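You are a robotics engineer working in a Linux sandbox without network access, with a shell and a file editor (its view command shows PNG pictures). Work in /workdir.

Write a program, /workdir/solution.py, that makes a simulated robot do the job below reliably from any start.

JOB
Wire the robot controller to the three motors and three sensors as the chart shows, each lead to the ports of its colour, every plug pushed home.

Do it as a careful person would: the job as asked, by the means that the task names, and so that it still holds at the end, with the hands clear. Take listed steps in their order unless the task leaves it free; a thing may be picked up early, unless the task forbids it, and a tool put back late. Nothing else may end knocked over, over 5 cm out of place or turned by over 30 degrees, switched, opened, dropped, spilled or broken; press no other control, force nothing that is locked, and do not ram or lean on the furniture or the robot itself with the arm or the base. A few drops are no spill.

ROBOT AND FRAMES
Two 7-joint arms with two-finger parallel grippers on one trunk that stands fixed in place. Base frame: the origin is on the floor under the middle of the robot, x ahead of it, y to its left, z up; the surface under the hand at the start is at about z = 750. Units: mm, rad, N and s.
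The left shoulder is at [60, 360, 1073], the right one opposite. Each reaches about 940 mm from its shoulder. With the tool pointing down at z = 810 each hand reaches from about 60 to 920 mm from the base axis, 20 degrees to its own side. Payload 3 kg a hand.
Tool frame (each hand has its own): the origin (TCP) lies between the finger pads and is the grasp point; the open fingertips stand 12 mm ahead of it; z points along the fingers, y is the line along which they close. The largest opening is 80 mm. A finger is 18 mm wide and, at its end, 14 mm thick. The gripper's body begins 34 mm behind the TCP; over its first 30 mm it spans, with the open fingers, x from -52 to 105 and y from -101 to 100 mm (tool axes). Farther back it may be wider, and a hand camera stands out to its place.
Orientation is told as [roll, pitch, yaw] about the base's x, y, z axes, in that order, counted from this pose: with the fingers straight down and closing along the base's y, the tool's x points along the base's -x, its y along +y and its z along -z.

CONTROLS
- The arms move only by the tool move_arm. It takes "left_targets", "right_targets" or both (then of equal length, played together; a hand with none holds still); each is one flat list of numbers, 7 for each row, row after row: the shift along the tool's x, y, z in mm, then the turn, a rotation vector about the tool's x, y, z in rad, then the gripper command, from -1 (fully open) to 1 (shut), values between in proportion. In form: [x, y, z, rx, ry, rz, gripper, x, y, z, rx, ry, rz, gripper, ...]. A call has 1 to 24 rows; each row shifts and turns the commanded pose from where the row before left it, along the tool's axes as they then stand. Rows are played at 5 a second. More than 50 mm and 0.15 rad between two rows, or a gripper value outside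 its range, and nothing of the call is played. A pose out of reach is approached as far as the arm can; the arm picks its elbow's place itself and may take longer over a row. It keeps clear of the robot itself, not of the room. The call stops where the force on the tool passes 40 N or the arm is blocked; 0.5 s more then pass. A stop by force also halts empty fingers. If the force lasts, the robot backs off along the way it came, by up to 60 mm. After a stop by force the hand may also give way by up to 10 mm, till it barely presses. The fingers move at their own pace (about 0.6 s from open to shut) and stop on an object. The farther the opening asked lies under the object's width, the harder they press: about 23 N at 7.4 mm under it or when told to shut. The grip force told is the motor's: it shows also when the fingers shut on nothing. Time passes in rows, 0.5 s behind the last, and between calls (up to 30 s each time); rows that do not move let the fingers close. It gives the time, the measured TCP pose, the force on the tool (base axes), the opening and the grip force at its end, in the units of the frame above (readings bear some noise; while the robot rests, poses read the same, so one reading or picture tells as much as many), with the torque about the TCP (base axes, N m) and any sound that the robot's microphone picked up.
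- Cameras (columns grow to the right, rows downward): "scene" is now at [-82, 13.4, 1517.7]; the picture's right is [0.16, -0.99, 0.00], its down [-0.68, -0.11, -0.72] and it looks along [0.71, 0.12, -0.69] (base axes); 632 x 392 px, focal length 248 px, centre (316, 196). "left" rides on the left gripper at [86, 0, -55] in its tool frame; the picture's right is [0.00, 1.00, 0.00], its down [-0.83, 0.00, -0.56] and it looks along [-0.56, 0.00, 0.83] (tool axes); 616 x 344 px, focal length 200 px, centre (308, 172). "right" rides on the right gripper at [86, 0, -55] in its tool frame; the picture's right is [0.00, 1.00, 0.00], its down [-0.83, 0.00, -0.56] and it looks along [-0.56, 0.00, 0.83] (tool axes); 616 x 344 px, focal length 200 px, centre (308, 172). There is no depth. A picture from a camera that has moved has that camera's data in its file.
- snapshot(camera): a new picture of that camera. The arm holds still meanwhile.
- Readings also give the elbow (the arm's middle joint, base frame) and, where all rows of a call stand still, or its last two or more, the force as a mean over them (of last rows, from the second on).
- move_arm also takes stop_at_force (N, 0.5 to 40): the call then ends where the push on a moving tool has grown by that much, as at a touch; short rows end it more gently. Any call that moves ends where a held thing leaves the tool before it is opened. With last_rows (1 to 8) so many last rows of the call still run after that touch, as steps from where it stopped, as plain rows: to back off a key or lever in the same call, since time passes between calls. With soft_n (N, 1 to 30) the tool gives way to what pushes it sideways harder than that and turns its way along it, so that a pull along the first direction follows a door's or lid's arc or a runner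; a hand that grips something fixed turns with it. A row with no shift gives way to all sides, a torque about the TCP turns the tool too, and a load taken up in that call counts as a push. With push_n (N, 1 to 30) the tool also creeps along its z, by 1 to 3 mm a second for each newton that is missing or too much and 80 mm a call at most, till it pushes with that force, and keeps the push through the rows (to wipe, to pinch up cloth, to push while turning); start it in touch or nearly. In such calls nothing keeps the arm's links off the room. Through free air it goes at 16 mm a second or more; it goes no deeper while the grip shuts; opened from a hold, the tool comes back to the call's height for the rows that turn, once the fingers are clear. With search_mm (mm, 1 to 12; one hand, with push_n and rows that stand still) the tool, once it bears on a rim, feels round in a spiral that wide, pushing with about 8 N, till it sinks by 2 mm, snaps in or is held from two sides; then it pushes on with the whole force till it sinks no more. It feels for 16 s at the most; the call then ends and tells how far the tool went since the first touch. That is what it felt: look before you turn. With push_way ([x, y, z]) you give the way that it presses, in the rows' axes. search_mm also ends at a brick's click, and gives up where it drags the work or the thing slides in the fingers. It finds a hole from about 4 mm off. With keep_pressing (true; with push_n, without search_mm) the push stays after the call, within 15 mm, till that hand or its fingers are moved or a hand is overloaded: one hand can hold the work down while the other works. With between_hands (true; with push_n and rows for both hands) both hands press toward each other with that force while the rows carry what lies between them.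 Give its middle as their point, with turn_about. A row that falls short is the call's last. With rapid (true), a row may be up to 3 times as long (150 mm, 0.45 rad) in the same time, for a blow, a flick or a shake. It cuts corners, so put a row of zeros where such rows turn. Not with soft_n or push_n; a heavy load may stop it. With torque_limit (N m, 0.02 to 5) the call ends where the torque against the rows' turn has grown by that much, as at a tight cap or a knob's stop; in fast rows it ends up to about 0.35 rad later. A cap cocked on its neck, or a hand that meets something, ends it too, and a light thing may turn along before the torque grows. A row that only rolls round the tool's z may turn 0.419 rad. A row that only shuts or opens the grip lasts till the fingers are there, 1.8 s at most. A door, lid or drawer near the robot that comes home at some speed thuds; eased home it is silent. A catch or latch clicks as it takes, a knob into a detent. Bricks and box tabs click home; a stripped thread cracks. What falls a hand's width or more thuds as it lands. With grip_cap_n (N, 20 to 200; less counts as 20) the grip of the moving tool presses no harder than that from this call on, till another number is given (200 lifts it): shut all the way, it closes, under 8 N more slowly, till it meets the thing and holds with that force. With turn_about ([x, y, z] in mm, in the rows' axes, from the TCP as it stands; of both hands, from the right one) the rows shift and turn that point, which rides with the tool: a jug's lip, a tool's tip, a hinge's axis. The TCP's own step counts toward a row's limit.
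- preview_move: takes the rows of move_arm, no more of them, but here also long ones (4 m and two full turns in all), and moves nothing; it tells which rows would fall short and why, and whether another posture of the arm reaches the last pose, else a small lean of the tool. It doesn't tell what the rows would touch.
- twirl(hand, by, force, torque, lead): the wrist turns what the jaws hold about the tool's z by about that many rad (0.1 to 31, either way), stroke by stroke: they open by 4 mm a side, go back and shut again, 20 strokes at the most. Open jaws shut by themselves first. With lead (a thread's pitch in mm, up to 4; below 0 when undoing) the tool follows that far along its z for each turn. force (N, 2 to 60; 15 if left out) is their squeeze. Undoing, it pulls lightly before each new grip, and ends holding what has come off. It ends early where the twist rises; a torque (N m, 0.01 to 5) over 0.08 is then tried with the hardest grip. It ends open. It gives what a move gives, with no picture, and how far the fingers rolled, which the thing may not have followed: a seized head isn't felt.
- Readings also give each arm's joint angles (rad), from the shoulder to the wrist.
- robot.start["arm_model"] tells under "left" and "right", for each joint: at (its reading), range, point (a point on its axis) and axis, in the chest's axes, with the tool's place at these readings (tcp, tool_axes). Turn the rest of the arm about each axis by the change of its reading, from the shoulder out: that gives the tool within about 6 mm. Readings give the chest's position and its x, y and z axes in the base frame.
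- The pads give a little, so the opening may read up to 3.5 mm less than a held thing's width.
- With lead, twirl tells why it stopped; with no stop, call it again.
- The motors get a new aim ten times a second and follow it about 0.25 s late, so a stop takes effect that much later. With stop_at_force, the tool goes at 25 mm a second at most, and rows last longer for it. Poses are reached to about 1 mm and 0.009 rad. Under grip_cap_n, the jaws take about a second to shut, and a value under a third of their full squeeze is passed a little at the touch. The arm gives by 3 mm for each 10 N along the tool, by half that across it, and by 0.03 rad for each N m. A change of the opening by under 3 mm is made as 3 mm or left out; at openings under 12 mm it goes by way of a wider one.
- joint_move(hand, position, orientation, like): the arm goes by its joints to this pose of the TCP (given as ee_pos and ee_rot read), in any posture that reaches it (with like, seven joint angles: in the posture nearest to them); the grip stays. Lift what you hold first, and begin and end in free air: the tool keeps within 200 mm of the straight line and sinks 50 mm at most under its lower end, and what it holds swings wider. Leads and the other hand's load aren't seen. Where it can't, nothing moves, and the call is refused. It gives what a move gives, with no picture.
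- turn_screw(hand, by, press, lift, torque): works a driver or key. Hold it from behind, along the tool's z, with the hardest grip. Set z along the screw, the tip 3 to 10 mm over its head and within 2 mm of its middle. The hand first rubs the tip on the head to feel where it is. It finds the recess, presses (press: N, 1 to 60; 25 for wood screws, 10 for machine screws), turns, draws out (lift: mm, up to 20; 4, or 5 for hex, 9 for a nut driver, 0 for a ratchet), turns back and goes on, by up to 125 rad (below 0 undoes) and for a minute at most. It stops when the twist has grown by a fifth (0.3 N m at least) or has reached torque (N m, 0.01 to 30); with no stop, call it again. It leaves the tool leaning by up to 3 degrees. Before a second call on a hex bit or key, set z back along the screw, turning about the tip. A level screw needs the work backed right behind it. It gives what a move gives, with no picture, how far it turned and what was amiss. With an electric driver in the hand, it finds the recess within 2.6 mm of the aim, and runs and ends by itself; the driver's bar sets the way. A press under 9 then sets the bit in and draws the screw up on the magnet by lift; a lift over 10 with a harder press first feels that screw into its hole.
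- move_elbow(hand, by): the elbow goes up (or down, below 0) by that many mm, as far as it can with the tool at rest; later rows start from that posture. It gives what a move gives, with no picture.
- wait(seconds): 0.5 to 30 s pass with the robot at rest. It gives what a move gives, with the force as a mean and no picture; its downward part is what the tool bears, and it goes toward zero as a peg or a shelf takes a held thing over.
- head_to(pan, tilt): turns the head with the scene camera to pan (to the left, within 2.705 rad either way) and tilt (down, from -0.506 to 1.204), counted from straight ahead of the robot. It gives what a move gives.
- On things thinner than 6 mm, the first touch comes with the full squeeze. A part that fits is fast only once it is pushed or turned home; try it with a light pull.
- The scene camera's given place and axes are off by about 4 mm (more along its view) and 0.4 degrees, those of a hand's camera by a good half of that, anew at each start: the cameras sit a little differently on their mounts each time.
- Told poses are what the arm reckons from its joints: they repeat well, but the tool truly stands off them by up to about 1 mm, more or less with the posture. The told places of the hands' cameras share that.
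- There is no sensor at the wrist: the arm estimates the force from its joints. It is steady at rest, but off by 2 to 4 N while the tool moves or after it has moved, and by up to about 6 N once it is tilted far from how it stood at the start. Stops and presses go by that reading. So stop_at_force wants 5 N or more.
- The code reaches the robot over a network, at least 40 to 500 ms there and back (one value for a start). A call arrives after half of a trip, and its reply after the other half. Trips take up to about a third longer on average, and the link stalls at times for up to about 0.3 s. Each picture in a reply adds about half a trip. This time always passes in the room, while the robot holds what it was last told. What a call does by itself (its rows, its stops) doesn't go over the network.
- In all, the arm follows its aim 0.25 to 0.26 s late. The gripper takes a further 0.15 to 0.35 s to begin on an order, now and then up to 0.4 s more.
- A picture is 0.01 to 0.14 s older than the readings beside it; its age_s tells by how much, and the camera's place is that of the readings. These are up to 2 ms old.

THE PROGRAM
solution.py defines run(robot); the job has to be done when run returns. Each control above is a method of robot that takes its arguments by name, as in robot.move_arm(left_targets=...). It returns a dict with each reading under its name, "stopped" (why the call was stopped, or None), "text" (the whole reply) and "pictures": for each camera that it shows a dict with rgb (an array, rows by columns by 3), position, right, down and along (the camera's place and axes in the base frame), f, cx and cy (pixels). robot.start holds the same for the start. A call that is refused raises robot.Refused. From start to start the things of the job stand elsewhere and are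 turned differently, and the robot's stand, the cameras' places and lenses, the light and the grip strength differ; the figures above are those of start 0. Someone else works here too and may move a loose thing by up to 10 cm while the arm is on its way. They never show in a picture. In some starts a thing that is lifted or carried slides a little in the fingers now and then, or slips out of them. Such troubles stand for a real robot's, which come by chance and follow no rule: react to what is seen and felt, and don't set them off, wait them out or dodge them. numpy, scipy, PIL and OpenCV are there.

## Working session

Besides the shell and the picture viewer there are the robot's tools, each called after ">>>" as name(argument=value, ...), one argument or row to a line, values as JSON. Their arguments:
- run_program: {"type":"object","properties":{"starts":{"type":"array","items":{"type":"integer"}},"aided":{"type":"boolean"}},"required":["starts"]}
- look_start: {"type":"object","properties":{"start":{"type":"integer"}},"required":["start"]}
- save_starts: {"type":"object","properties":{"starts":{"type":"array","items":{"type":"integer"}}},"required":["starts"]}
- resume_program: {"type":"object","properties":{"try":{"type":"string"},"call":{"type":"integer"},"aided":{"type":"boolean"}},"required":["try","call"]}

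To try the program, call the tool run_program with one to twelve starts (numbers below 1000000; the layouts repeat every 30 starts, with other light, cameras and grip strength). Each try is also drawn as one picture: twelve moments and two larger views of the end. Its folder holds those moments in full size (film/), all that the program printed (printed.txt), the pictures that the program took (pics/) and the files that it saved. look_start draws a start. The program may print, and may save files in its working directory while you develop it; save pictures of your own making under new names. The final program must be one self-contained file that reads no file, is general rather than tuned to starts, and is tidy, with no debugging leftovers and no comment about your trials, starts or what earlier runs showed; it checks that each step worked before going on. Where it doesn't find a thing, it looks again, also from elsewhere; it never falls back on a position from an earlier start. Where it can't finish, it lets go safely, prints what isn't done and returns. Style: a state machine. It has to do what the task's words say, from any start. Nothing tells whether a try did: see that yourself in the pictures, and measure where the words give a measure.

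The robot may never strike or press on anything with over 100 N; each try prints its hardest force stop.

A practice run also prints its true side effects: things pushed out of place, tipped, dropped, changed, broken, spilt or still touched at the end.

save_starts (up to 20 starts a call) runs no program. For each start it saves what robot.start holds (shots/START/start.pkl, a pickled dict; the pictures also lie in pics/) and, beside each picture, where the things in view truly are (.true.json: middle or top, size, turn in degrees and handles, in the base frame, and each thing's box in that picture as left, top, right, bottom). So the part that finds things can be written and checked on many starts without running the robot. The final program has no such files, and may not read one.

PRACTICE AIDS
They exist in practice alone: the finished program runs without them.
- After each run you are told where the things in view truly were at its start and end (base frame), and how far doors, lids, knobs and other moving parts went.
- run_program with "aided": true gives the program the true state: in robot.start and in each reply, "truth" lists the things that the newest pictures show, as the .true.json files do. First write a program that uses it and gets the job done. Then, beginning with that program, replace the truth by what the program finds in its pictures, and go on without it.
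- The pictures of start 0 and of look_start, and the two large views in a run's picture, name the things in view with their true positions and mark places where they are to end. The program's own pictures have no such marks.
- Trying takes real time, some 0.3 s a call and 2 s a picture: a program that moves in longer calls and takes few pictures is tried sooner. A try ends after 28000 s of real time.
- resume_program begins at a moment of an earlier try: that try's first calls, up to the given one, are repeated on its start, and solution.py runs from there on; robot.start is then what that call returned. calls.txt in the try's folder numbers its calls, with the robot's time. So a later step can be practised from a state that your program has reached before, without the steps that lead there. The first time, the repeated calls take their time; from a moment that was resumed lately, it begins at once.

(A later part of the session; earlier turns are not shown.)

```bash
cd /workdir; cat src/f_plan.py
```

```text
# ---------------------------------------------------------------- ways to take a plug

RIG_HEIGHT = 100.0
CABLE_LENGTH = 430.0
FLOOR = BENCH_Z + 1.2
OVER_CABLES = BENCH_Z + 5.6
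TRACK_STEP = 3.0
FLAT = np.radians(3)
MOST_YAW = 2.1
SIDESTEPS = (0, 14, -14, 22, -22, 30, -30, 40, -40)
HAND_HULL = np.vstack([box(np.linspace(-20, 20, 9), np.linspace(-100, 100, 41), [-34]),
                       box((-52, -40, -28), (-15, 0, 15), [-47])])

# The fingers land at way[0], slide on to way[-1], shut, and draw the plug back by retreat.
# Then the hand lays it down at goal or, where there is no goal, takes it to the port.
Plan = namedtuple("Plan", "cost plug port arm opening way retreat goal")


def resting(plug):
    """The pose in which the jaws will hold a plug: unrolled, and flat if it lies on the bench."""
    (x, y, z), (_, pitch, yaw) = plug.pose[:3, 3], angles(plug.pose)
    if z < PLUG_Z + 2.5:
        z, pitch = PLUG_Z, 0.0
    return frame([x, y, z], euler(0, pitch, yaw))


def grasp_pose(point, floor, yaw, lean):
    """The hand over a point, its fingertips at the height of floor."""
    return hand_pose([point[0], point[1], floor + 9 * np.sin(lean) + 12 * np.cos(lean)], yaw, lean)


def heading(hand):
    """The yaw of what the hand would hold."""
    return np.arctan2(-hand[0, 1], hand[1, 1])


def gripped(pose, hand):
    """Where a plug at this pose lies once the jaws have shut on it: midway between them and square to them."""
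    ahead, offset = direction(heading(hand)), (pose - hand)[:3, 3]
    return frame(hand[:3, 3] + (offset @ ahead) * ahead + [0, 0, offset[2]], euler(0, angles(pose)[1], heading(hand)))


def rig_clearance(pose, opening, ports, with_plugs=True):
    """The least gap between the hand and the rig with the plugs that are in it."""
    to_rig = invert(min(ports, key=lambda port: distance(port.pose, pose)).pose)
    points = apply(to_rig @ pose, np.vstack([HAND_HULL] + finger_parts(opening)))
    left, right = (apply(to_rig, port.pose[:3, 3])[1] for port in (ports[0], ports[-1]))
    gap = np.max([-points[:, 0], points[:, 1] - left - 40, right - 40 - points[:, 1],
                  points[:, 2] + PORT_Z - BENCH_Z - RIG_HEIGHT], axis=0).min()
    for port in ports:
        if port.filled and with_plugs and distance(port.pose, pose) < 170:
            offset = points - apply(to_rig, port.pose[:3, 3])
            for length, radius in ((29, 10), (45, 4)):
                nearest = np.clip(offset[:, :1], -length, 0) * [1, 0, 0]
                gap = min(gap, np.linalg.norm(offset - nearest, axis=1).min() - radius)
    return gap


class Planner:
    """The ways to get one loose plug nearer to its port.

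    The track is a line from ahead of the nose through the plug and on along its cable. The fingers
    land astride it where there is room, or beside it and step over it, and then slide along it.
    Both push other leads out of the way.
    """

    def __init__(self, scene, plug, port, ports, arms, earlier):
        self.scene, self.plug, self.port, self.ports, self.arms = scene, plug, port, ports, arms
        self.earlier = [plan for plan in earlier if plan.port is port]
        self.mate = next(other for other in ports if other is not port and (other.kind, other.colour) == plug[:2])
        self.pose = resting(plug)
        self.place, self.yaw, self.width = self.pose[:3, 3], angles(self.pose)[2], WIDTH[plug.kind]
        self.path = scene.trace(plug)
        self.heights = scene.obstacles(plug, self.path)
        line = np.vstack([apply(self.pose, [[60, 0, 0], [0, 0, 0]]), self.path])
        line = np.vstack([line, line[-1] + 90 * (line[-1] - line[-2]) / np.linalg.norm(line[-1] - line[-2])])
        lengths = np.r_[0, np.cumsum(np.linalg.norm(np.diff(line, axis=0), axis=1))] - 60
        self.backs = np.arange(-45, max(lengths[-2] - 9, 75), TRACK_STEP)
        ahead, self.track, behind = (np.transpose([np.interp(self.backs + k, lengths, axis) for axis in line.T]) for k in (-12, 0, 12))
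        self.yaws = np.unwrap(np.arctan2(*(ahead - behind).T[1::-1]))
        self.tops = self.track[:, 2] + np.interp(self.backs, (24, 27, 42, 72), (9.5, 5, 4, 1))
        self.landings = cache(self.landings)

    def crowding(self, points, yaws, opening, floor, ceiling=np.inf, margin=0.0):
        """How much is in the fingers' way at these points, between two heights: about 1 for a cable across one finger."""
        side = opening / 2 + 15 + margin
        ahead, aside, _ = box(np.arange(-9 - margin, 12.1 + margin, 1.5), np.linspace(-side, side, int(side / 0.75)), [0]).T[..., None]
        spots = points[:, None] + ahead * direction(yaws)[..., None, :] + aside * direction(yaws + np.pi / 2)[..., None, :]
        share = self.scene.read(np.sign(self.heights), spots).T
        height = BENCH_Z + self.scene.read(self.heights, spots).T / np.maximum(share, 1e-3)
        share = share * ramp(height - floor, -1.5, 1.5) * ramp(ceiling - height, -3, 3)
        return np.where(np.abs(aside[:, 0]) < opening / 2, 2.0, 1.0) @ share / 45

    def landings(self, opening, floor):
        """For each sidestep and each point of the track: how hard it is to get the fingers astride it there."""
        beneath = self.crowding(self.track, self.yaws, opening, floor, self.tops + 3)
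        return np.array([self.crowding(self.track + side * direction(self.yaws + np.pi / 2), self.yaws, opening, self.tops)
                         + beneath + 0.1 + 0.003 * abs(side) if side else self.crowding(self.track, self.yaws, opening, floor)
                         for side in SIDESTEPS])

    def dragging(self, point, shifts):
        """How far the fingers would drag other leads, on each of these shifts from a point."""
        lengths = np.linalg.norm(shifts, axis=1)
        along = shifts / lengths[:, None]
        ahead, aside, _ = box(np.arange(15, 170, 2.0), np.linspace(-18, 18, 7), [0]).T[..., None]
        spots = point + ahead[..., None] * along + aside[..., None] * np.cross([0, 0, 1], along)
        met = self.scene.read(np.sign(self.heights), spots) * np.maximum(lengths + 18 - ahead, 0)
        return met.sum(axis=0) / 28

    def repeats(self, points, end, moving):
        """How often the fingers have landed (end 0) or shut (end -1) at these points before, for a move or not."""
        return sum(np.linalg.norm((points - plan.way[end][:3, 3])[..., :2], axis=-1) < 15
                   for plan in self.earlier if (plan.goal is not None) == moving)

    def strain(self, arm, *poses):
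        """How ill the arm is suited to these poses."""
        margin = min(arm.margin(pose) for pose in poses)
        across = max(-arm.sign * pose[1, 3] for pose in poses)
        tries = sum(plan.arm is arm for plan in self.earlier)
        return np.inf if margin < 6 else 0.3 * ramp(margin, 40, 6) + 0.4 * ramp(across, 0, 300) + 0.05 * min(tries, 4)

    def clear(self, opening, *poses):
        return all(rig_clearance(pose, opening, self.ports) > 3 for pose in poses)

    def approach(self, index, floor, yaw, lean, moving):
        """The best (cost, opening, way, retreat) for fingers that are to shut at that index of the track, or None."""
        grip = grasp_pose(self.track[index], floor, yaw, lean)
        swept, length = np.cumsum(self.landings(self.width + 8, FLOOR)[0]), np.abs(self.backs - self.backs[index])
        slide = 0.2 + 0.01 * np.abs(swept - swept[index]) + 0.003 * length + 0.02 * np.maximum(length - 60, 0) + 0.2 * (self.backs < 0)
        thickness = np.where((self.backs > -37) & (self.backs < 28), self.width, 11.0)
        skew = abs(np.sin(yaw - self.yaws[index]))
        thickness[index] += 20 * skew
        openings = (16, self.width + 5, self.width + 8, self.width + 12, self.width + 18)
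        costs = np.array([np.where(length > 0, 2.5 * self.landings(opening, FLOOR) + slide, 2.5 * self.landings(opening, floor))
                          + np.interp(opening - thickness, (4.9, 5, 12, 30), (99, 0.14, 0, 0.1)) for opening in openings])
        costs += 0.3 * self.repeats(self.track, 0, moving)
        half_turns = np.pi * np.round((yaw - self.yaws[index]) / np.pi)
        above = self.scene.read(self.heights, self.track[:, None] + np.outer((-6, 0, 6), direction(self.yaw + np.pi / 2))).max(axis=1) > 7
        for choice, tilt in product(np.argsort(costs, axis=None)[:200], (FLAT, lean)):
            wide, step, start = np.unravel_index(choice, costs.shape)
            stops = range(start, index, 4 if start < index else -4)
            way = [grasp_pose(self.track[k], FLOOR, self.yaws[k] + half_turns, tilt) for k in stops] + [grip]
            if step:
                over = shifted(way[0], [0, 0, self.tops[start] - (FLOOR if stops else floor)])
                way = [shifted(over, SIDESTEPS[step] * direction(self.yaws[start] + np.pi / 2)), over] + way
            if self.clear(max(openings[wide], self.width + 8) if way[1:] else openings[wide], *way[-2:], way[0]):
                riding = self.backs[above & (self.backs > -NOSE - 6) & (self.backs < (0 if step else self.backs[start] + 10))]
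                retreat = np.clip(riding.max() + NOSE + 12, 20, 70) if riding.size and not moving else 0.0
                cost = costs.flat[choice] + 0.004 * retreat + 0.3 * (tilt > FLAT) + skew + 0.6 * self.repeats(self.track[index], -1, moving)
                return cost, openings[wide], way, retreat * -direction(self.yaw)
        return None

    def direct(self):
        """Plans that take the plug by its body to the port."""
        if abs(self.yaw) > MOST_YAW or self.plug.kind == "motor" and abs(np.sin(angles(self.plug.pose)[0])) > 0.65:
            return
        for index, high in product(np.flatnonzero((self.backs >= 3) & (self.backs <= 9)), range(1 + (self.plug.kind == "motor"))):
            floor = max(self.track[index, 2] - 6.3, OVER_CABLES if high else FLOOR)
            options = []
            for skew in (0.0, 0.15, 0.3, 0.45):
                yaw = self.yaw - np.sign(self.yaw) * min(skew, abs(self.yaw))
                for lean in np.radians([13, 18, 22, 25]):
                    grip = grasp_pose(self.track[index], floor, yaw, lean)
                    pushed = self.port.seat() @ invert(gripped(self.pose, grip)) @ grip
                    if self.clear(self.width + 5 + 20 * skew, grip) and rig_clearance(pushed, self.width, self.ports, False) > 3:
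                        options += [(self.strain(arm, grip, shifted(pushed, [6, 0, 0])) + abs(lean - 0.31), yaw, lean, arm) for arm in self.arms]
                if any(option[0] < np.inf for option in options):
                    break
            cost, yaw, lean, arm = min(options, key=lambda option: option[0], default=(np.inf, None, None, None))
            found = cost < np.inf and self.approach(index, floor, yaw, lean, False)
            if found:
                yield Plan(cost + found[0] + 0.02 * (self.backs[index] - 3) + 0.3 * high, self.plug, self.port, arm, *found[1:], None)

    def places(self, yaw):
        """Shifts of the plug over the bench, and how badly it would lie after each, with that heading."""
        shifts = np.vstack([far * direction(np.linspace(0, 2 * np.pi, 24, endpoint=False)) for far in range(30, 151, 15)])
        costs = sum(self.crowding(self.place + shifts, yaw, self.width + 12, FLOOR, margin=margin) / 4 for margin in (0, 6, 14))
        out = -apply(invert(self.port.pose), self.place + shifts)[:, 0]
        costs += 3 * ramp(out, 130, 40) + 3 * ramp(out, 220, 300) + 0.002 * np.linalg.norm(shifts, axis=1)
        grip = grasp_pose(self.place, FLOOR, yaw, 0.38)
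        pushed = grasp_pose(self.port.seat(-3)[:3, 3], PORT_Z - 6.3, 0.0, 0.38)
        able = [arm for arm in self.arms if arm.margin(pushed) > 6] or self.arms
        costs += [ramp(max(arm.margin(shifted(grip, shift)) for arm in able), 30, -90) * 4 for shift in shifts]
        return shifts, costs

    def moves(self):
        """Plans that take the plug, or its cable as near to it as may be, and lay it down in a better place."""
        turn = np.clip(np.clip(self.yaw, -0.9, 0.9) - self.yaw, -1.2, 1.2)
        shifts, costs = self.places(self.yaw + turn)
        for index in np.flatnonzero((self.backs == 6) | (self.backs >= 24) & (self.backs % 12 == 0)):
            point, slack = self.track[index], max(self.backs[index] - 24, 0)
            chord = (self.place - point) / np.linalg.norm(self.place - point)
            sway = np.linalg.norm(shifts + np.maximum(-shifts @ chord, 0)[:, None] * chord, axis=1)
            total = costs + sway * slack / 6000 + 0.006 * slack + 0.025 * self.dragging(point, shifts)
            if self.mate.filled:
                span = np.linalg.norm(point + shifts - self.mate.seat()[:3, 3], axis=1) + slack
                total += 5 * ramp(span, CABLE_LENGTH - 90, CABLE_LENGTH - 20)
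            motion = frame(point + shifts[total.argmin()], euler(yaw=turn * (slack < 30))) @ frame(-point)
            floor = max(point[2] - 6.3, FLOOR) if slack < 30 else BENCH_Z + 0.3
            options = []
            for lean, skew in product((FLAT, 0.3), (0, -0.4, 0.4)):
                yaw = (self.yaws[index] + np.pi / 2) % np.pi - np.pi / 2 + skew
                grip = grasp_pose(point, floor, yaw, lean)
                if self.clear(self.width + 5, grip, motion @ grip):
                    options += [(self.strain(arm, grip, motion @ grip) + abs(skew) / 2 + lean * slack / 30, yaw, lean, arm) for arm in self.arms]
            cost, yaw, lean, arm = min(options, key=lambda option: option[0], default=(np.inf, None, None, None))
            found = cost < np.inf and self.approach(index, floor, yaw, lean, True)
            if found:
                yield Plan(1.5 + 0.7 * total.min() + cost + found[0], self.plug, self.port, arm, *found[1:], motion @ found[2][-1])

    def best(self):
        """The cheapest plan, or None."""
        plans = list(self.direct())
        if all(plan.cost > 1.5 for plan in plans):
            plans += self.moves()
        return min(plans, key=lambda plan: plan.cost, default=None)


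# ---------------------------------------------------------------- the order of the plugs

def leg(end, other, seated):
    """Roughly where a lead runs from one end to its bend, given where its other end is."""
    half = (other - end) / 2
    out = np.array([-abs(half[1]), half[0] * np.sign(half[1])])
    bend = half + out * np.sqrt(max((CABLE_LENGTH / 2) ** 2 / (half @ half + 1) - 1, 0))
    share = np.linspace(0.1, 1, 20)
    return end + bend * np.c_[share, share ** (1.8 if seated else 1)]


def pushed_place(second, first):
    """Where a plug is left when the other end of its stiff lead has been taken to its port."""
    ahead, aside, _ = apply(invert(first.pose), first.port.seat()[:3, 3])
    return second.place + 0.7 * max(ahead - abs(aside), 0) * (first is not second) * direction(second.yaw)


def troubles_ahead(planners):
    """For each plug: how many will lie under a cable or at the rig's foot, if it goes first and the rest in the best order."""
    every = np.arange(len(planners))
    mates = [next((j for j in every if planners[j].port is planner.mate), i) for i, planner in enumerate(planners)]
    places = np.array([[planner.place, pushed_place(planner, planners[mate])] for planner, mate in zip(planners, mates)])[..., :2]
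    cover = np.zeros((len(every), 2, 2, len(every), 2))
    for i, (planner, mate) in enumerate(zip(planners, mates)):
        seat, mate_seat = planner.port.seat()[:2, 3], planner.mate.seat()[:2, 3]
        legs = ((planner.path[:, :2], leg(places[i, 1], mate_seat, False)),
                (leg(seat, places[mate, 1], True), leg(seat, mate_seat, True)))
        for done, mate_done in product((0, 1), repeat=2):
            gaps = np.linalg.norm(places[:, :, None] - legs[done][mate_done], axis=-1).min(axis=-1)
            cover[i, done, mate_done] = ramp(gaps, 45, 18)
        cover[i, :, :, i] = 1.5 * ramp(seat[0] - places[i, :, 0], 45, 10)

    @cache
    def troubles(done):
        second = np.array(done)[mates]
        now = cover[every, done, second][:, every, second].sum(axis=0)
        return {i: now[i] + min(troubles(done[:i] + (1,) + done[i + 1:]).values(), default=0.0) for i in every if not done[i]}

    return list(troubles((0,) * len(every)).values()) if planners else []
```

```bash
cd /workdir; cat src/a_base.py src/b_pic.py src/c_plug.py
```

```text
"""Wire a robot controller to three motors and three sensors.

Lengths are mm, angles rad, poses 4 x 4 matrices in the base frame. The frame of a plug
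has x toward its nose and y across its wide side; that of a port has x into it and z up.
"""
from collections import namedtuple
from contextlib import suppress
from dataclasses import dataclass
from enum import Enum, auto
from functools import cache
from itertools import product

import cv2
import numpy as np
from scipy.ndimage import gaussian_filter1d, uniform_filter1d
from scipy.spatial.transform import Rotation

COLOURS = ("red", "yellow", "blue")
BENCH_Z = 750.0
PORT_Z = BENCH_Z + 45.4


# ---------------------------------------------------------------- geometry

def frame(position=(0, 0, 0), turn=None):
    pose = np.eye(4)
    pose[:3, 3] = position
    if turn is not None:
        pose[:3, :3] = turn
    return pose


def euler(roll=0.0, pitch=0.0, yaw=0.0):
    return Rotation.from_euler("xyz", [roll, pitch, yaw]).as_matrix()


def twist(step):
    """The pose made of a shift (first three) and a rotation vector (last three)."""
    return frame(step[:3], Rotation.from_rotvec(step[3:]).as_matrix())


def untwist(pose):
    return np.r_[pose[:3, 3], Rotation.from_matrix(pose[:3, :3]).as_rotvec()]


def invert(pose):
    return frame(-pose[:3, :3].T @ pose[:3, 3], pose[:3, :3].T)


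def apply(pose, points):
    return np.asarray(points, float) @ pose[:3, :3].T + pose[:3, 3]


def shifted(pose, shift):
    """The pose moved along the base axes."""
    return frame(shift) @ pose


def distance(pose, other):
    return np.linalg.norm((pose - other)[:3, 3])


def angles(pose):
    """Roll, pitch and yaw."""
    return Rotation.from_matrix(pose[:3, :3]).as_euler("xyz")


def direction(yaw):
    return np.stack([np.cos(yaw), np.sin(yaw), np.zeros_like(yaw)], axis=-1)


def ramp(value, low, high):
    return np.clip((value - low) / (high - low), 0.0, 1.0)


def box(xs, ys, zs):
    return np.array(list(product(xs, ys, zs)), float)


FINGERS_DOWN = np.diag([-1.0, 1.0, -1.0])


def hand_pose(position, yaw=0.0, lean=0.0):
    """A tool pose whose fingers lean forward from straight down."""
    return frame(position, euler(0, -lean, yaw) @ FINGERS_DOWN)


# ---------------------------------------------------------------- pictures

MOUNT = frame([85.6, 0, -54.8], np.array([[0, 1, 0], [-0.8275, 0, -0.5615], [-0.5615, 0, 0.8275]]).T)
BENCH_RGB = np.array([0.6, 1.0, 0.85])


def likeness(rgb, tint):
    """From 0 to 1: how much balanced pixels look like that tint (a colour, bench, lead, metal or black)."""
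    r, g, b = rgb[..., 0], rgb[..., 1], rgb[..., 2]
    top = np.maximum(np.maximum(r, g), b)
    scale = top + 0.1
    if tint == "red":
        return ramp((r - np.maximum(g, b)) / scale, 0.12, 0.4)
    if tint == "yellow":
        return ramp(np.minimum(g - b, 2.5 * (r - 0.8 * g)) / scale, 0.2, 0.45) * ramp(g / scale, 0.45, 0.6)
    if tint == "blue":
        return ramp(np.minimum(b - g, 2.5 * (g - r)) / scale, 0.08, 0.3)
    if tint == "bench":
        return ramp(np.minimum(g - r, 4 * (g - 0.9 * b)) / scale, 0.12, 0.25) * ramp((g - b) / scale, 0.35, 0.25)
    if tint == "lead":
        return np.max([likeness(rgb, colour) for colour in COLOURS], axis=0)
    if tint == "metal":
        return 1 - np.maximum(likeness(rgb, "lead"), likeness(rgb, "bench"))
    spread = (top - np.minimum(np.minimum(r, g), b)) / scale
    return ramp(top, 0.85, 0.55) * ramp(spread, 0.36, 0.22)


def finger_parts(opening):
    """Convex pieces of the two fingers, in the tool frame."""
    parts = []
    for side in (-1, 1):
        def span(near, far):
            return side * (opening / 2 + near), side * (opening / 2 + far)
        waist, knee = box((-9, 9), span(10, 16), [-7]), box((-10.5, 10.5), span(14, 28), [-24])
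        parts += [box((-9, 9), span(0, 15), (-7, 12)), np.vstack([waist, knee]),
                  np.vstack([knee, box((-11, 11), span(13, 28), [-40])])]
    return parts


class Picture:
    """A picture of a hand's camera, its colours balanced on the bench top."""

    def __init__(self, shot, mount, opening):
        told = frame(shot["position"], np.array([shot["right"], shot["down"], shot["along"]], float).T)
        self.tool = told @ invert(MOUNT)
        self.opening = opening
        self.focal = shot["f"]
        self.centre = np.array([shot["cx"], shot["cy"]]) - 0.5
        rgb = np.asarray(shot["rgb"], np.float32)[..., :3]
        r, g, b = rgb[..., 0], rgb[..., 1], rgb[..., 2]
        green = (g > 1.25 * r) & (g > 0.98 * b) & (g > 30)
        bench = np.median(rgb[green], axis=0) if green.sum() > 500 else 125 * BENCH_RGB
        self.rgb = rgb * (BENCH_RGB / bench).astype(np.float32)
        self.maps = {}
        self.set_mount(mount)

    def set_mount(self, mount):
        self.pose = self.tool @ mount
        self.view = invert(self.pose)
        self.place = self.pose[:3, 3]
        hidden = np.zeros(self.rgb.shape[:2], np.uint8)
        for part in finger_parts(self.opening) + [box((-2, 19), (-100, 100), [-42, -50])]:
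            corners = self.project(apply(self.tool, part))
            cv2.fillConvexPoly(hidden, cv2.convexHull(np.round(corners).astype(np.int32)), 1)
        self.hidden = cv2.dilate(hidden, np.ones((5, 5), np.uint8))

    def project(self, points):
        local = apply(self.view, points)
        return self.centre + self.focal * local[..., :2] / np.maximum(local[..., 2:], 1.0)

    @staticmethod
    def read(image, pixels):
        flat = np.asarray(pixels, np.float32).reshape(-1, 2)
        grid = np.pad(flat, ((0, -len(flat) % 256), (0, 0))).reshape(-1, 256, 2)
        values = cv2.remap(image, grid, None, cv2.INTER_LINEAR, borderMode=cv2.BORDER_REPLICATE)
        return values.reshape((-1,) + image.shape[2:])[:len(flat)].reshape(pixels.shape[:-1] + image.shape[2:])

    def tint(self, name):
        if name not in self.maps:
            self.maps[name] = likeness(self.rgb, name).astype(np.float32)
        return self.maps[name]

    def shows(self, points):
        """Which points lie in the picture and are not behind the hand."""
        pixels = self.project(points)
        size = np.array(self.rgb.shape[1::-1])
        inside = np.all((pixels > 2) & (pixels < size - 3), axis=-1)
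        local = apply(invert(self.tool), points)
        between = (np.abs(local[..., 1]) < self.opening / 2 + 1.5) & (local[..., 2] > -15) & (local[..., 0] > -60)
        return inside & (between | (self.read(self.hidden, pixels) == 0))

    def amount(self, name, points):
        return self.read(self.tint(name), self.project(points))


# ---------------------------------------------------------------- fitting shapes to edges

Part = namedtuple("Part", "points tint")
Fit = namedtuple("Fit", "pose support")
STEP_PX = 0.5
CONTRAST = {"red": (1, -1, 0), "yellow": (0, 1, -1), "blue": (-1, 0, 1)}


def hull_of(picture, points):
    """Indices and pixels of the outline's corners, and the outward normal of each side."""
    pixels = picture.project(points)
    order = cv2.convexHull(pixels.astype(np.float32), returnPoints=False).ravel()
    corners = pixels[order]
    sides = np.roll(corners, -1, axis=0) - corners
    lengths = np.maximum(np.linalg.norm(sides, axis=1), 1e-9)
    return order, corners, np.c_[sides[:, 1], -sides[:, 0]] / lengths[:, None], lengths


def depth_inside(hull, pixels):
    _, corners, normals, _ = hull
    return -np.max(np.einsum("nkc,kc->nk", pixels[:, None] - corners, normals), axis=1)


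def outline(shape, pose, picture):
    """For each tinted part: visible points of its outline (shape frame) and their normals."""
    hulls = [hull_of(picture, apply(pose, part.points)) for part in shape]
    eye = apply(invert(pose), picture.place)
    gaps = [max(part.points[:, 0].min() - eye[0], eye[0] - part.points[:, 0].max()) for part in shape]
    for part, (order, _, normals, lengths), gap in zip(shape, hulls, gaps):
        if part.tint is None:
            continue
        ends = np.r_[0, np.cumsum(lengths)]
        along = np.linspace(0, ends[-1], int(np.clip(ends[-1] / 1.5, 12, 90)), endpoint=False)
        side = np.searchsorted(ends, along, "right") - 1
        share = ((along - ends[side]) / lengths[side])[:, None]
        points = part.points[order[side]] * (1 - share) + part.points[np.roll(order, -1)[side]] * share
        world = apply(pose, points)
        keep = picture.shows(world)
        for hull, other_gap in zip(hulls, gaps):
            if other_gap < gap:
                keep &= depth_inside(hull, picture.project(world)) < -0.7
        if keep.any():
            yield points[keep], normals[side][keep], part.tint


def find_edges(picture, pixels, normals, tint, reach):
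    """How far along each normal the tint ends (px), and how clearly."""
    offsets = np.arange(-reach - 3, reach + 3.01, STEP_PX)
    profile = picture.read(picture.rgb, pixels[:, None] + offsets[:, None] * normals[:, None])
    change = gaussian_filter1d(profile, 1.3, axis=1, order=1)
    slope = np.maximum(-change @ CONTRAST[tint], 0) if tint in CONTRAST else np.linalg.norm(change, axis=2)
    inside = uniform_filter1d(likeness(profile, tint), 3, axis=1)
    drop = np.roll(inside, 4, axis=1) - np.roll(inside, -4, axis=1)
    peak = (slope >= np.roll(slope, 1, axis=1)) & (slope > np.roll(slope, -1, axis=1)) & (np.abs(offsets) <= reach)
    score = peak * np.maximum(drop, 0) * np.sqrt(slope / slope.max(axis=1, keepdims=True).clip(1e-6))
    best = np.argmax(score * (1 - 0.4 * (offsets / (reach + 3)) ** 2), axis=1)
    rows = np.arange(len(pixels))
    before, at, after = (slope[rows, (best + k) % len(offsets)] for k in (-1, 0, 1))
    fine = 0.5 * (before - after) / np.minimum(before - 2 * at + after, -1e-9)
    return offsets[best] + STEP_PX * np.clip(fine, -1, 1), ramp(score[rows, best], 0.15, 0.5)


def fit(shape, start, pictures, spread, reaches=(5, 4, 3, 2, 2), trace=outline, prior=None):
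    """Refine a shape's pose on the edges in the pictures.

    spread: how far the pose may lie off the prior, along and about the shape's own axes.
    The support of the result is the share of its outline that lies on an edge.
    """
    pose, support = start, 0.0
    back = invert(start if prior is None else prior)
    stiffness = np.diag(1 / np.square(spread, dtype=float))
    for reach in reaches:
        slopes, misses, weights = [], [], []
        for picture in pictures:
            for points, normals, tint in trace(shape, pose, picture):
                world = apply(pose, points)
                miss, weight = find_edges(picture, picture.project(world), normals, tint, reach)
                local = apply(picture.view, world)
                pull = np.c_[normals, -np.sum(normals * local[:, :2], axis=1) / local[:, 2]]
                pull = (pull * picture.focal / local[:, 2:]) @ (picture.view @ pose)[:3, :3]
                slopes.append(np.c_[pull, np.cross(points, pull)])
                misses.append(miss)
                weights.append(weight)
        if not slopes:
            return Fit(pose, 0.0)
        slope, miss, weight = np.vstack(slopes), np.concatenate(misses), np.concatenate(weights)
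        step, off = np.zeros(6), untwist(back @ pose)
        for width in np.linspace(reach, reach / 4, 5):
            trust = weight / (1 + ((miss - slope @ step) / width) ** 2) ** 2
            step = np.linalg.solve(slope.T @ (slope * trust[:, None]) + stiffness,
                                   slope.T @ (trust * miss) - stiffness @ off)
        pose = pose @ twist(step)
        support = float(np.mean(weight * (np.abs(miss - slope @ step) < 1.0)))
    return Fit(pose, support)


# ---------------------------------------------------------------- the hand cameras' true mounts

PAD_EDGES = np.array([[[-9.68, 0.52, -4.64], [-9.81, 7.41, -4.75]], [[-8.5, 7.95, -5.78], [8.5, 7.97, -5.79]],
                      [[8.94, 9.41, -6.49], [8.73, 9.38, 11.0]], [[8.34, 8.83, 10.23], [7.67, 1.51, 10.58]]])


def pad_outline(_, pose, picture):
    """The straight edges of the black finger pads, in the tool frame."""
    for side, (first, last) in product((-1, 1), PAD_EDGES):
        points = (np.linspace(first, last, 14)[2:-2] + [0, picture.opening / 2, 0]) * [1, side, 1]
        pixels = picture.project(apply(pose, points))
        along = (pixels[-1] - pixels[0]) / np.linalg.norm(pixels[-1] - pixels[0])
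        yield points, np.tile(side * np.array([-along[1], along[0]]), (len(points), 1)), "black"


def find_mount(picture):
    """The camera's pose on the hand, from where the finger pads show."""
    tries = [fit(None, picture.tool @ frame(MOUNT[:3, :3] @ [right, down, 0]), [picture],
                 [3, 3, 3, 0.004, 0.004, 0.004], (8, 6, 4, 3, 2, 2), pad_outline, picture.tool)
             for right, down in product((-3, 0, 3), repeat=2)]
    best = max(tries, key=lambda result: result.support)
    return Fit(invert(best.pose) @ picture.pose, best.support)




# ---------------------------------------------------------------- plugs

KINDS = ("motor", "sensor")
PLUG_Z = BENCH_Z + 7.5
NOSE = 25.5
WIDTH = {"motor": 18.0, "sensor": 15.0}
BODY = {"motor": (-12.5, 15.5), "sensor": (-13.0, 5.2)}
HEADINGS = np.linspace(0, 2 * np.pi, 30, endpoint=False)
SURE_SCORE = 0.38
Plug = namedtuple("Plug", "kind colour pose score")


def turned(*sections):
    """Points of a round part, from (place along the axis, radius) pairs."""
    around = np.linspace(0, 2 * np.pi, 20, endpoint=False)
    return np.array([[x, radius * np.cos(a), radius * np.sin(a)] for x, radius in sections for a in around])


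def squared(*sections):
    """Points of a square part, from (place along the axis, width, height, chamfer) sections."""
    return np.vstack([box([x], (cut_y - wide / 2, wide / 2 - cut_y), (cut_z - high / 2, high / 2 - cut_z))
                      for x, wide, high, chamfer in sections for cut_y, cut_z in ((0, chamfer), (chamfer, 0))])


def plug_shape(kind, colour):
    """Cable end, black boot, coloured body and nose."""
    back, front = BODY[kind]
    tail = [Part(turned((back - 26, 2.5), (back - 12, 2.5)), None), Part(turned((back - 12, 3), (back, 4.7)), "black")]
    if kind == "motor":
        body = squared((back, 14.6, 11.6, 0.6), (back + 1.7, 18, 15, 1.6), (front - 0.8, 18, 15, 1.6), (front, 16.4, 13.4, 1.1))
        return tail + [Part(body, colour), Part(squared((front, 11.5, 7.5, 0.5), (NOSE, 11.5, 7.5, 0.5)), "black")]
    return tail + [Part(turned((back, 5.7), (back + 2.1, 7.5), (front, 7.5)), colour),
                   Part(turned((front, 7.5), (15.2, 7.5)), "metal"), Part(turned((15.2, 4.5), (NOSE, 4.5)), "metal")]


def rough_score(picture, kind, colour, poses):
    """How well lying plugs at these poses agree with the picture, judged on a few points. Other leads may cover some."""
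    def mean(tint, points, doubt=0.5):
        image = picture.tint(tint) + doubt * (picture.tint("lead") - picture.tint(colour))
        pixels = picture.project(points @ poses[:, :3, :3].transpose(0, 2, 1) + poses[:, None, :3, 3])
        return picture.read(image, pixels).mean(axis=1)

    back, front = BODY[kind]
    side = WIDTH[kind] / 2
    body = mean(colour, box(np.linspace(back + 2, front - 2, 5), (3 - side, 0, side - 3), [3]))
    beside = mean(colour, box(np.linspace(back, front, 4), (-side - 4, side + 4), [0]), 0)
    boot = mean("black", box((-21, -18, -15.5), [0], [1]))
    cable = mean(colour, box((-28, -32, -36), [0], [0]))
    ahead = box((front + 5, front + 8), (-3, 0, 3), [3])
    nose = mean("black" if kind == "motor" else "metal", ahead) - mean(colour, ahead, 0)
    return 3 * body - beside + boot + cable + 0.7 * nose


def fill(picture, shape, pose, colour):
    """The share of the parts' visible area that has their tint, more than made up for where other leads
    hide it, since they hide edges too. None when little of the body shows."""
    hulls = [hull_of(picture, apply(pose, part.points)) for part in shape]
    shares = []
    for part, hull in zip(shape, hulls):
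        low, high = part.points.min(axis=0), part.points.max(axis=0)
        points = apply(pose, box(*(np.linspace(a, b, 7)[1:-1] for a, b in zip(low, high))))
        pixels = picture.project(points)
        keep = picture.shows(points) & (depth_inside(hull, pixels) > 0.7)
        if part.tint in COLOURS and keep.mean() < 0.4:
            return None
        for other in hulls:
            if other is not hull:
                keep &= depth_inside(other, pixels) < 0
        if part.tint and keep.sum() >= 6:
            covered = picture.amount("lead", points[keep]).mean() - picture.amount(colour, points[keep]).mean()
            found = picture.amount(part.tint, points[keep]).mean() / (1 - 0.85 * min(covered, 0.5)) ** 2
            shares += [found] * (3 if part.tint in COLOURS else 1)
    return float(np.mean(shares)) if shares else None


def fit_plug(kind, colour, start, pictures, spread, reaches=(4, 3, 2, 2)):
    shape = plug_shape(kind, colour)
    pose, support = fit(shape, start, pictures, spread, reaches)
    fills = [share for share in (fill(picture, shape, pose, colour) for picture in pictures) if share is not None]
    return Plug(kind, colour, pose, support * np.mean(fills) if fills else 0.0)


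def thick_spots(picture, colour, window, least=0.7):
    """Places at plug height where the colour is too broad for a cable."""
    (near, far), (right, left) = window
    grid = np.stack(np.meshgrid(np.arange(near, far, 2.0), np.arange(right, left, 2.0), [PLUG_Z], indexing="ij"), -1)[:, :, 0]
    away = np.linalg.norm(grid - picture.place, axis=-1)
    seen = picture.shows(grid) & (away < 3.2 * (picture.place[2] - PLUG_Z))
    broad = cv2.GaussianBlur(picture.amount(colour, grid) * seen, None, 2.2)
    peaks = (broad > least) & (broad >= cv2.dilate(broad, np.ones((7, 7), np.uint8)))
    return grid[peaks]


def distinct(plugs, least):
    """The plugs of at least that score, and of those at one place only the best."""
    kept = []
    for plug in sorted(plugs, key=lambda plug: -plug.score):
        if plug.score > least and all(distance(plug.pose, other.pose) > 13 for other in kept):
            kept.append(plug)
    return kept


def every_pose(places, turns):
    poses = np.repeat([frame(turn=turn) for turn in turns], len(places), axis=0)
    poses[:, :3, 3] = np.tile(places, (len(turns), 1))
    return poses


def find_plugs(picture, window):
    """The plugs that lie on the bench within the window (x range, y range)."""
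    turns = [euler(yaw=yaw) for yaw in HEADINGS]
    found = []
    for colour in COLOURS:
        for spot in thick_spots(picture, colour, window):
            poses = every_pose(spot + box((-6, -3, 0, 3, 6), (-6, -3, 0, 3, 6), [0]), turns)
            for kind in KINDS:
                scores = rough_score(picture, kind, colour, poses)
                if scores.max() > 3.4:
                    found.append(fit_plug(kind, colour, poses[scores.argmax()], [picture], [4, 4, 1.5, 0.1, 0.05, 0.2]))
    return distinct(found, 0.2)


def nearest_views(pictures, pose, count=3):
    """The pictures that show a plug at this pose from nearest by."""
    axis = apply(pose, box((-20, -10, 0, 10), [0], [0]))
    showing = [picture for picture in pictures if picture.shows(axis).all()]
    return sorted(showing, key=lambda picture: np.linalg.norm(picture.place - pose[:3, 3]))[:count]


def settle_plug(kind, colour, start, views):
    """Fit a plug to several pictures. A square one may lie rolled, though flat is likelier."""
    tries = []
    for roll in (0, 0.5, -0.5, np.pi / 2) if kind == "motor" else (0,):
        tries.append(fit_plug(kind, colour, start @ frame(turn=euler(roll)), views, [4, 4, 3, 0.15, 0.15, 0.15]))
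        if tries[0].score > 0.62:
            break
    return max(tries, key=lambda result: result.score + 0.05 * (result is tries[0]))


def sight_line(picture, place, rises):
    """The points at these heights over a place that the picture shows in the same spot."""
    return place + np.outer(rises, (picture.place - place) / (picture.place - place)[2])


def gather_plugs(pictures, window):
    """The loose plugs found in any of the pictures; the other pictures tell how high each lies."""
    found = [(plug, picture) for picture in pictures for plug in find_plugs(picture, window)]
    plugs, tried = [], []
    for plug, picture in sorted(found, key=lambda pair: -pair[0].score):
        if not any(other[:2] == plug[:2] and distance(other.pose, plug.pose) < 8 for other in tried):
            tried.append(plug)
            views = nearest_views(pictures, plug.pose)
            poses = np.array([frame(place, plug.pose[:3, :3]) for place in sight_line(picture, plug.pose[:3, 3], range(0, 42, 3))])
            scores = sum((rough_score(view, *plug[:2], poses) for view in views), -0.02 * np.arange(len(poses)))
            plugs.append(settle_plug(*plug[:2], poses[scores.argmax()], views))
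    return distinct(plugs, 0.25)


def hunt_plugs(kind, colour, pictures, window, known):
    """A slow search, away from the known plugs, for plugs that lie tilted or half hidden."""
    turns = [euler(0, pitch, yaw) for yaw in HEADINGS for pitch in (0, 0.3, -0.3)]
    taken, plugs = [plug.pose[:3, 3] for plug in known], []
    for picture in pictures:
        for spot in thick_spots(picture, colour, window, 0.6):
            line = sight_line(picture, spot, range(0, 25, 4))
            if all(np.linalg.norm(line - place, axis=1).min() > 12 for place in taken):
                poses = every_pose((line[:, None] + box((-4, 0, 4), (-4, 0, 4), [0])).reshape(-1, 3), turns)
                views = nearest_views(pictures, frame(spot), 4) or [picture]
                scores = np.mean([rough_score(view, kind, colour, poses) for view in views], axis=0)
                taken.append(poses[scores.argmax(), :3, 3])
                if scores.max() > 2.8:
                    plugs.append(settle_plug(kind, colour, poses[scores.argmax()], views))
    return plugs
```

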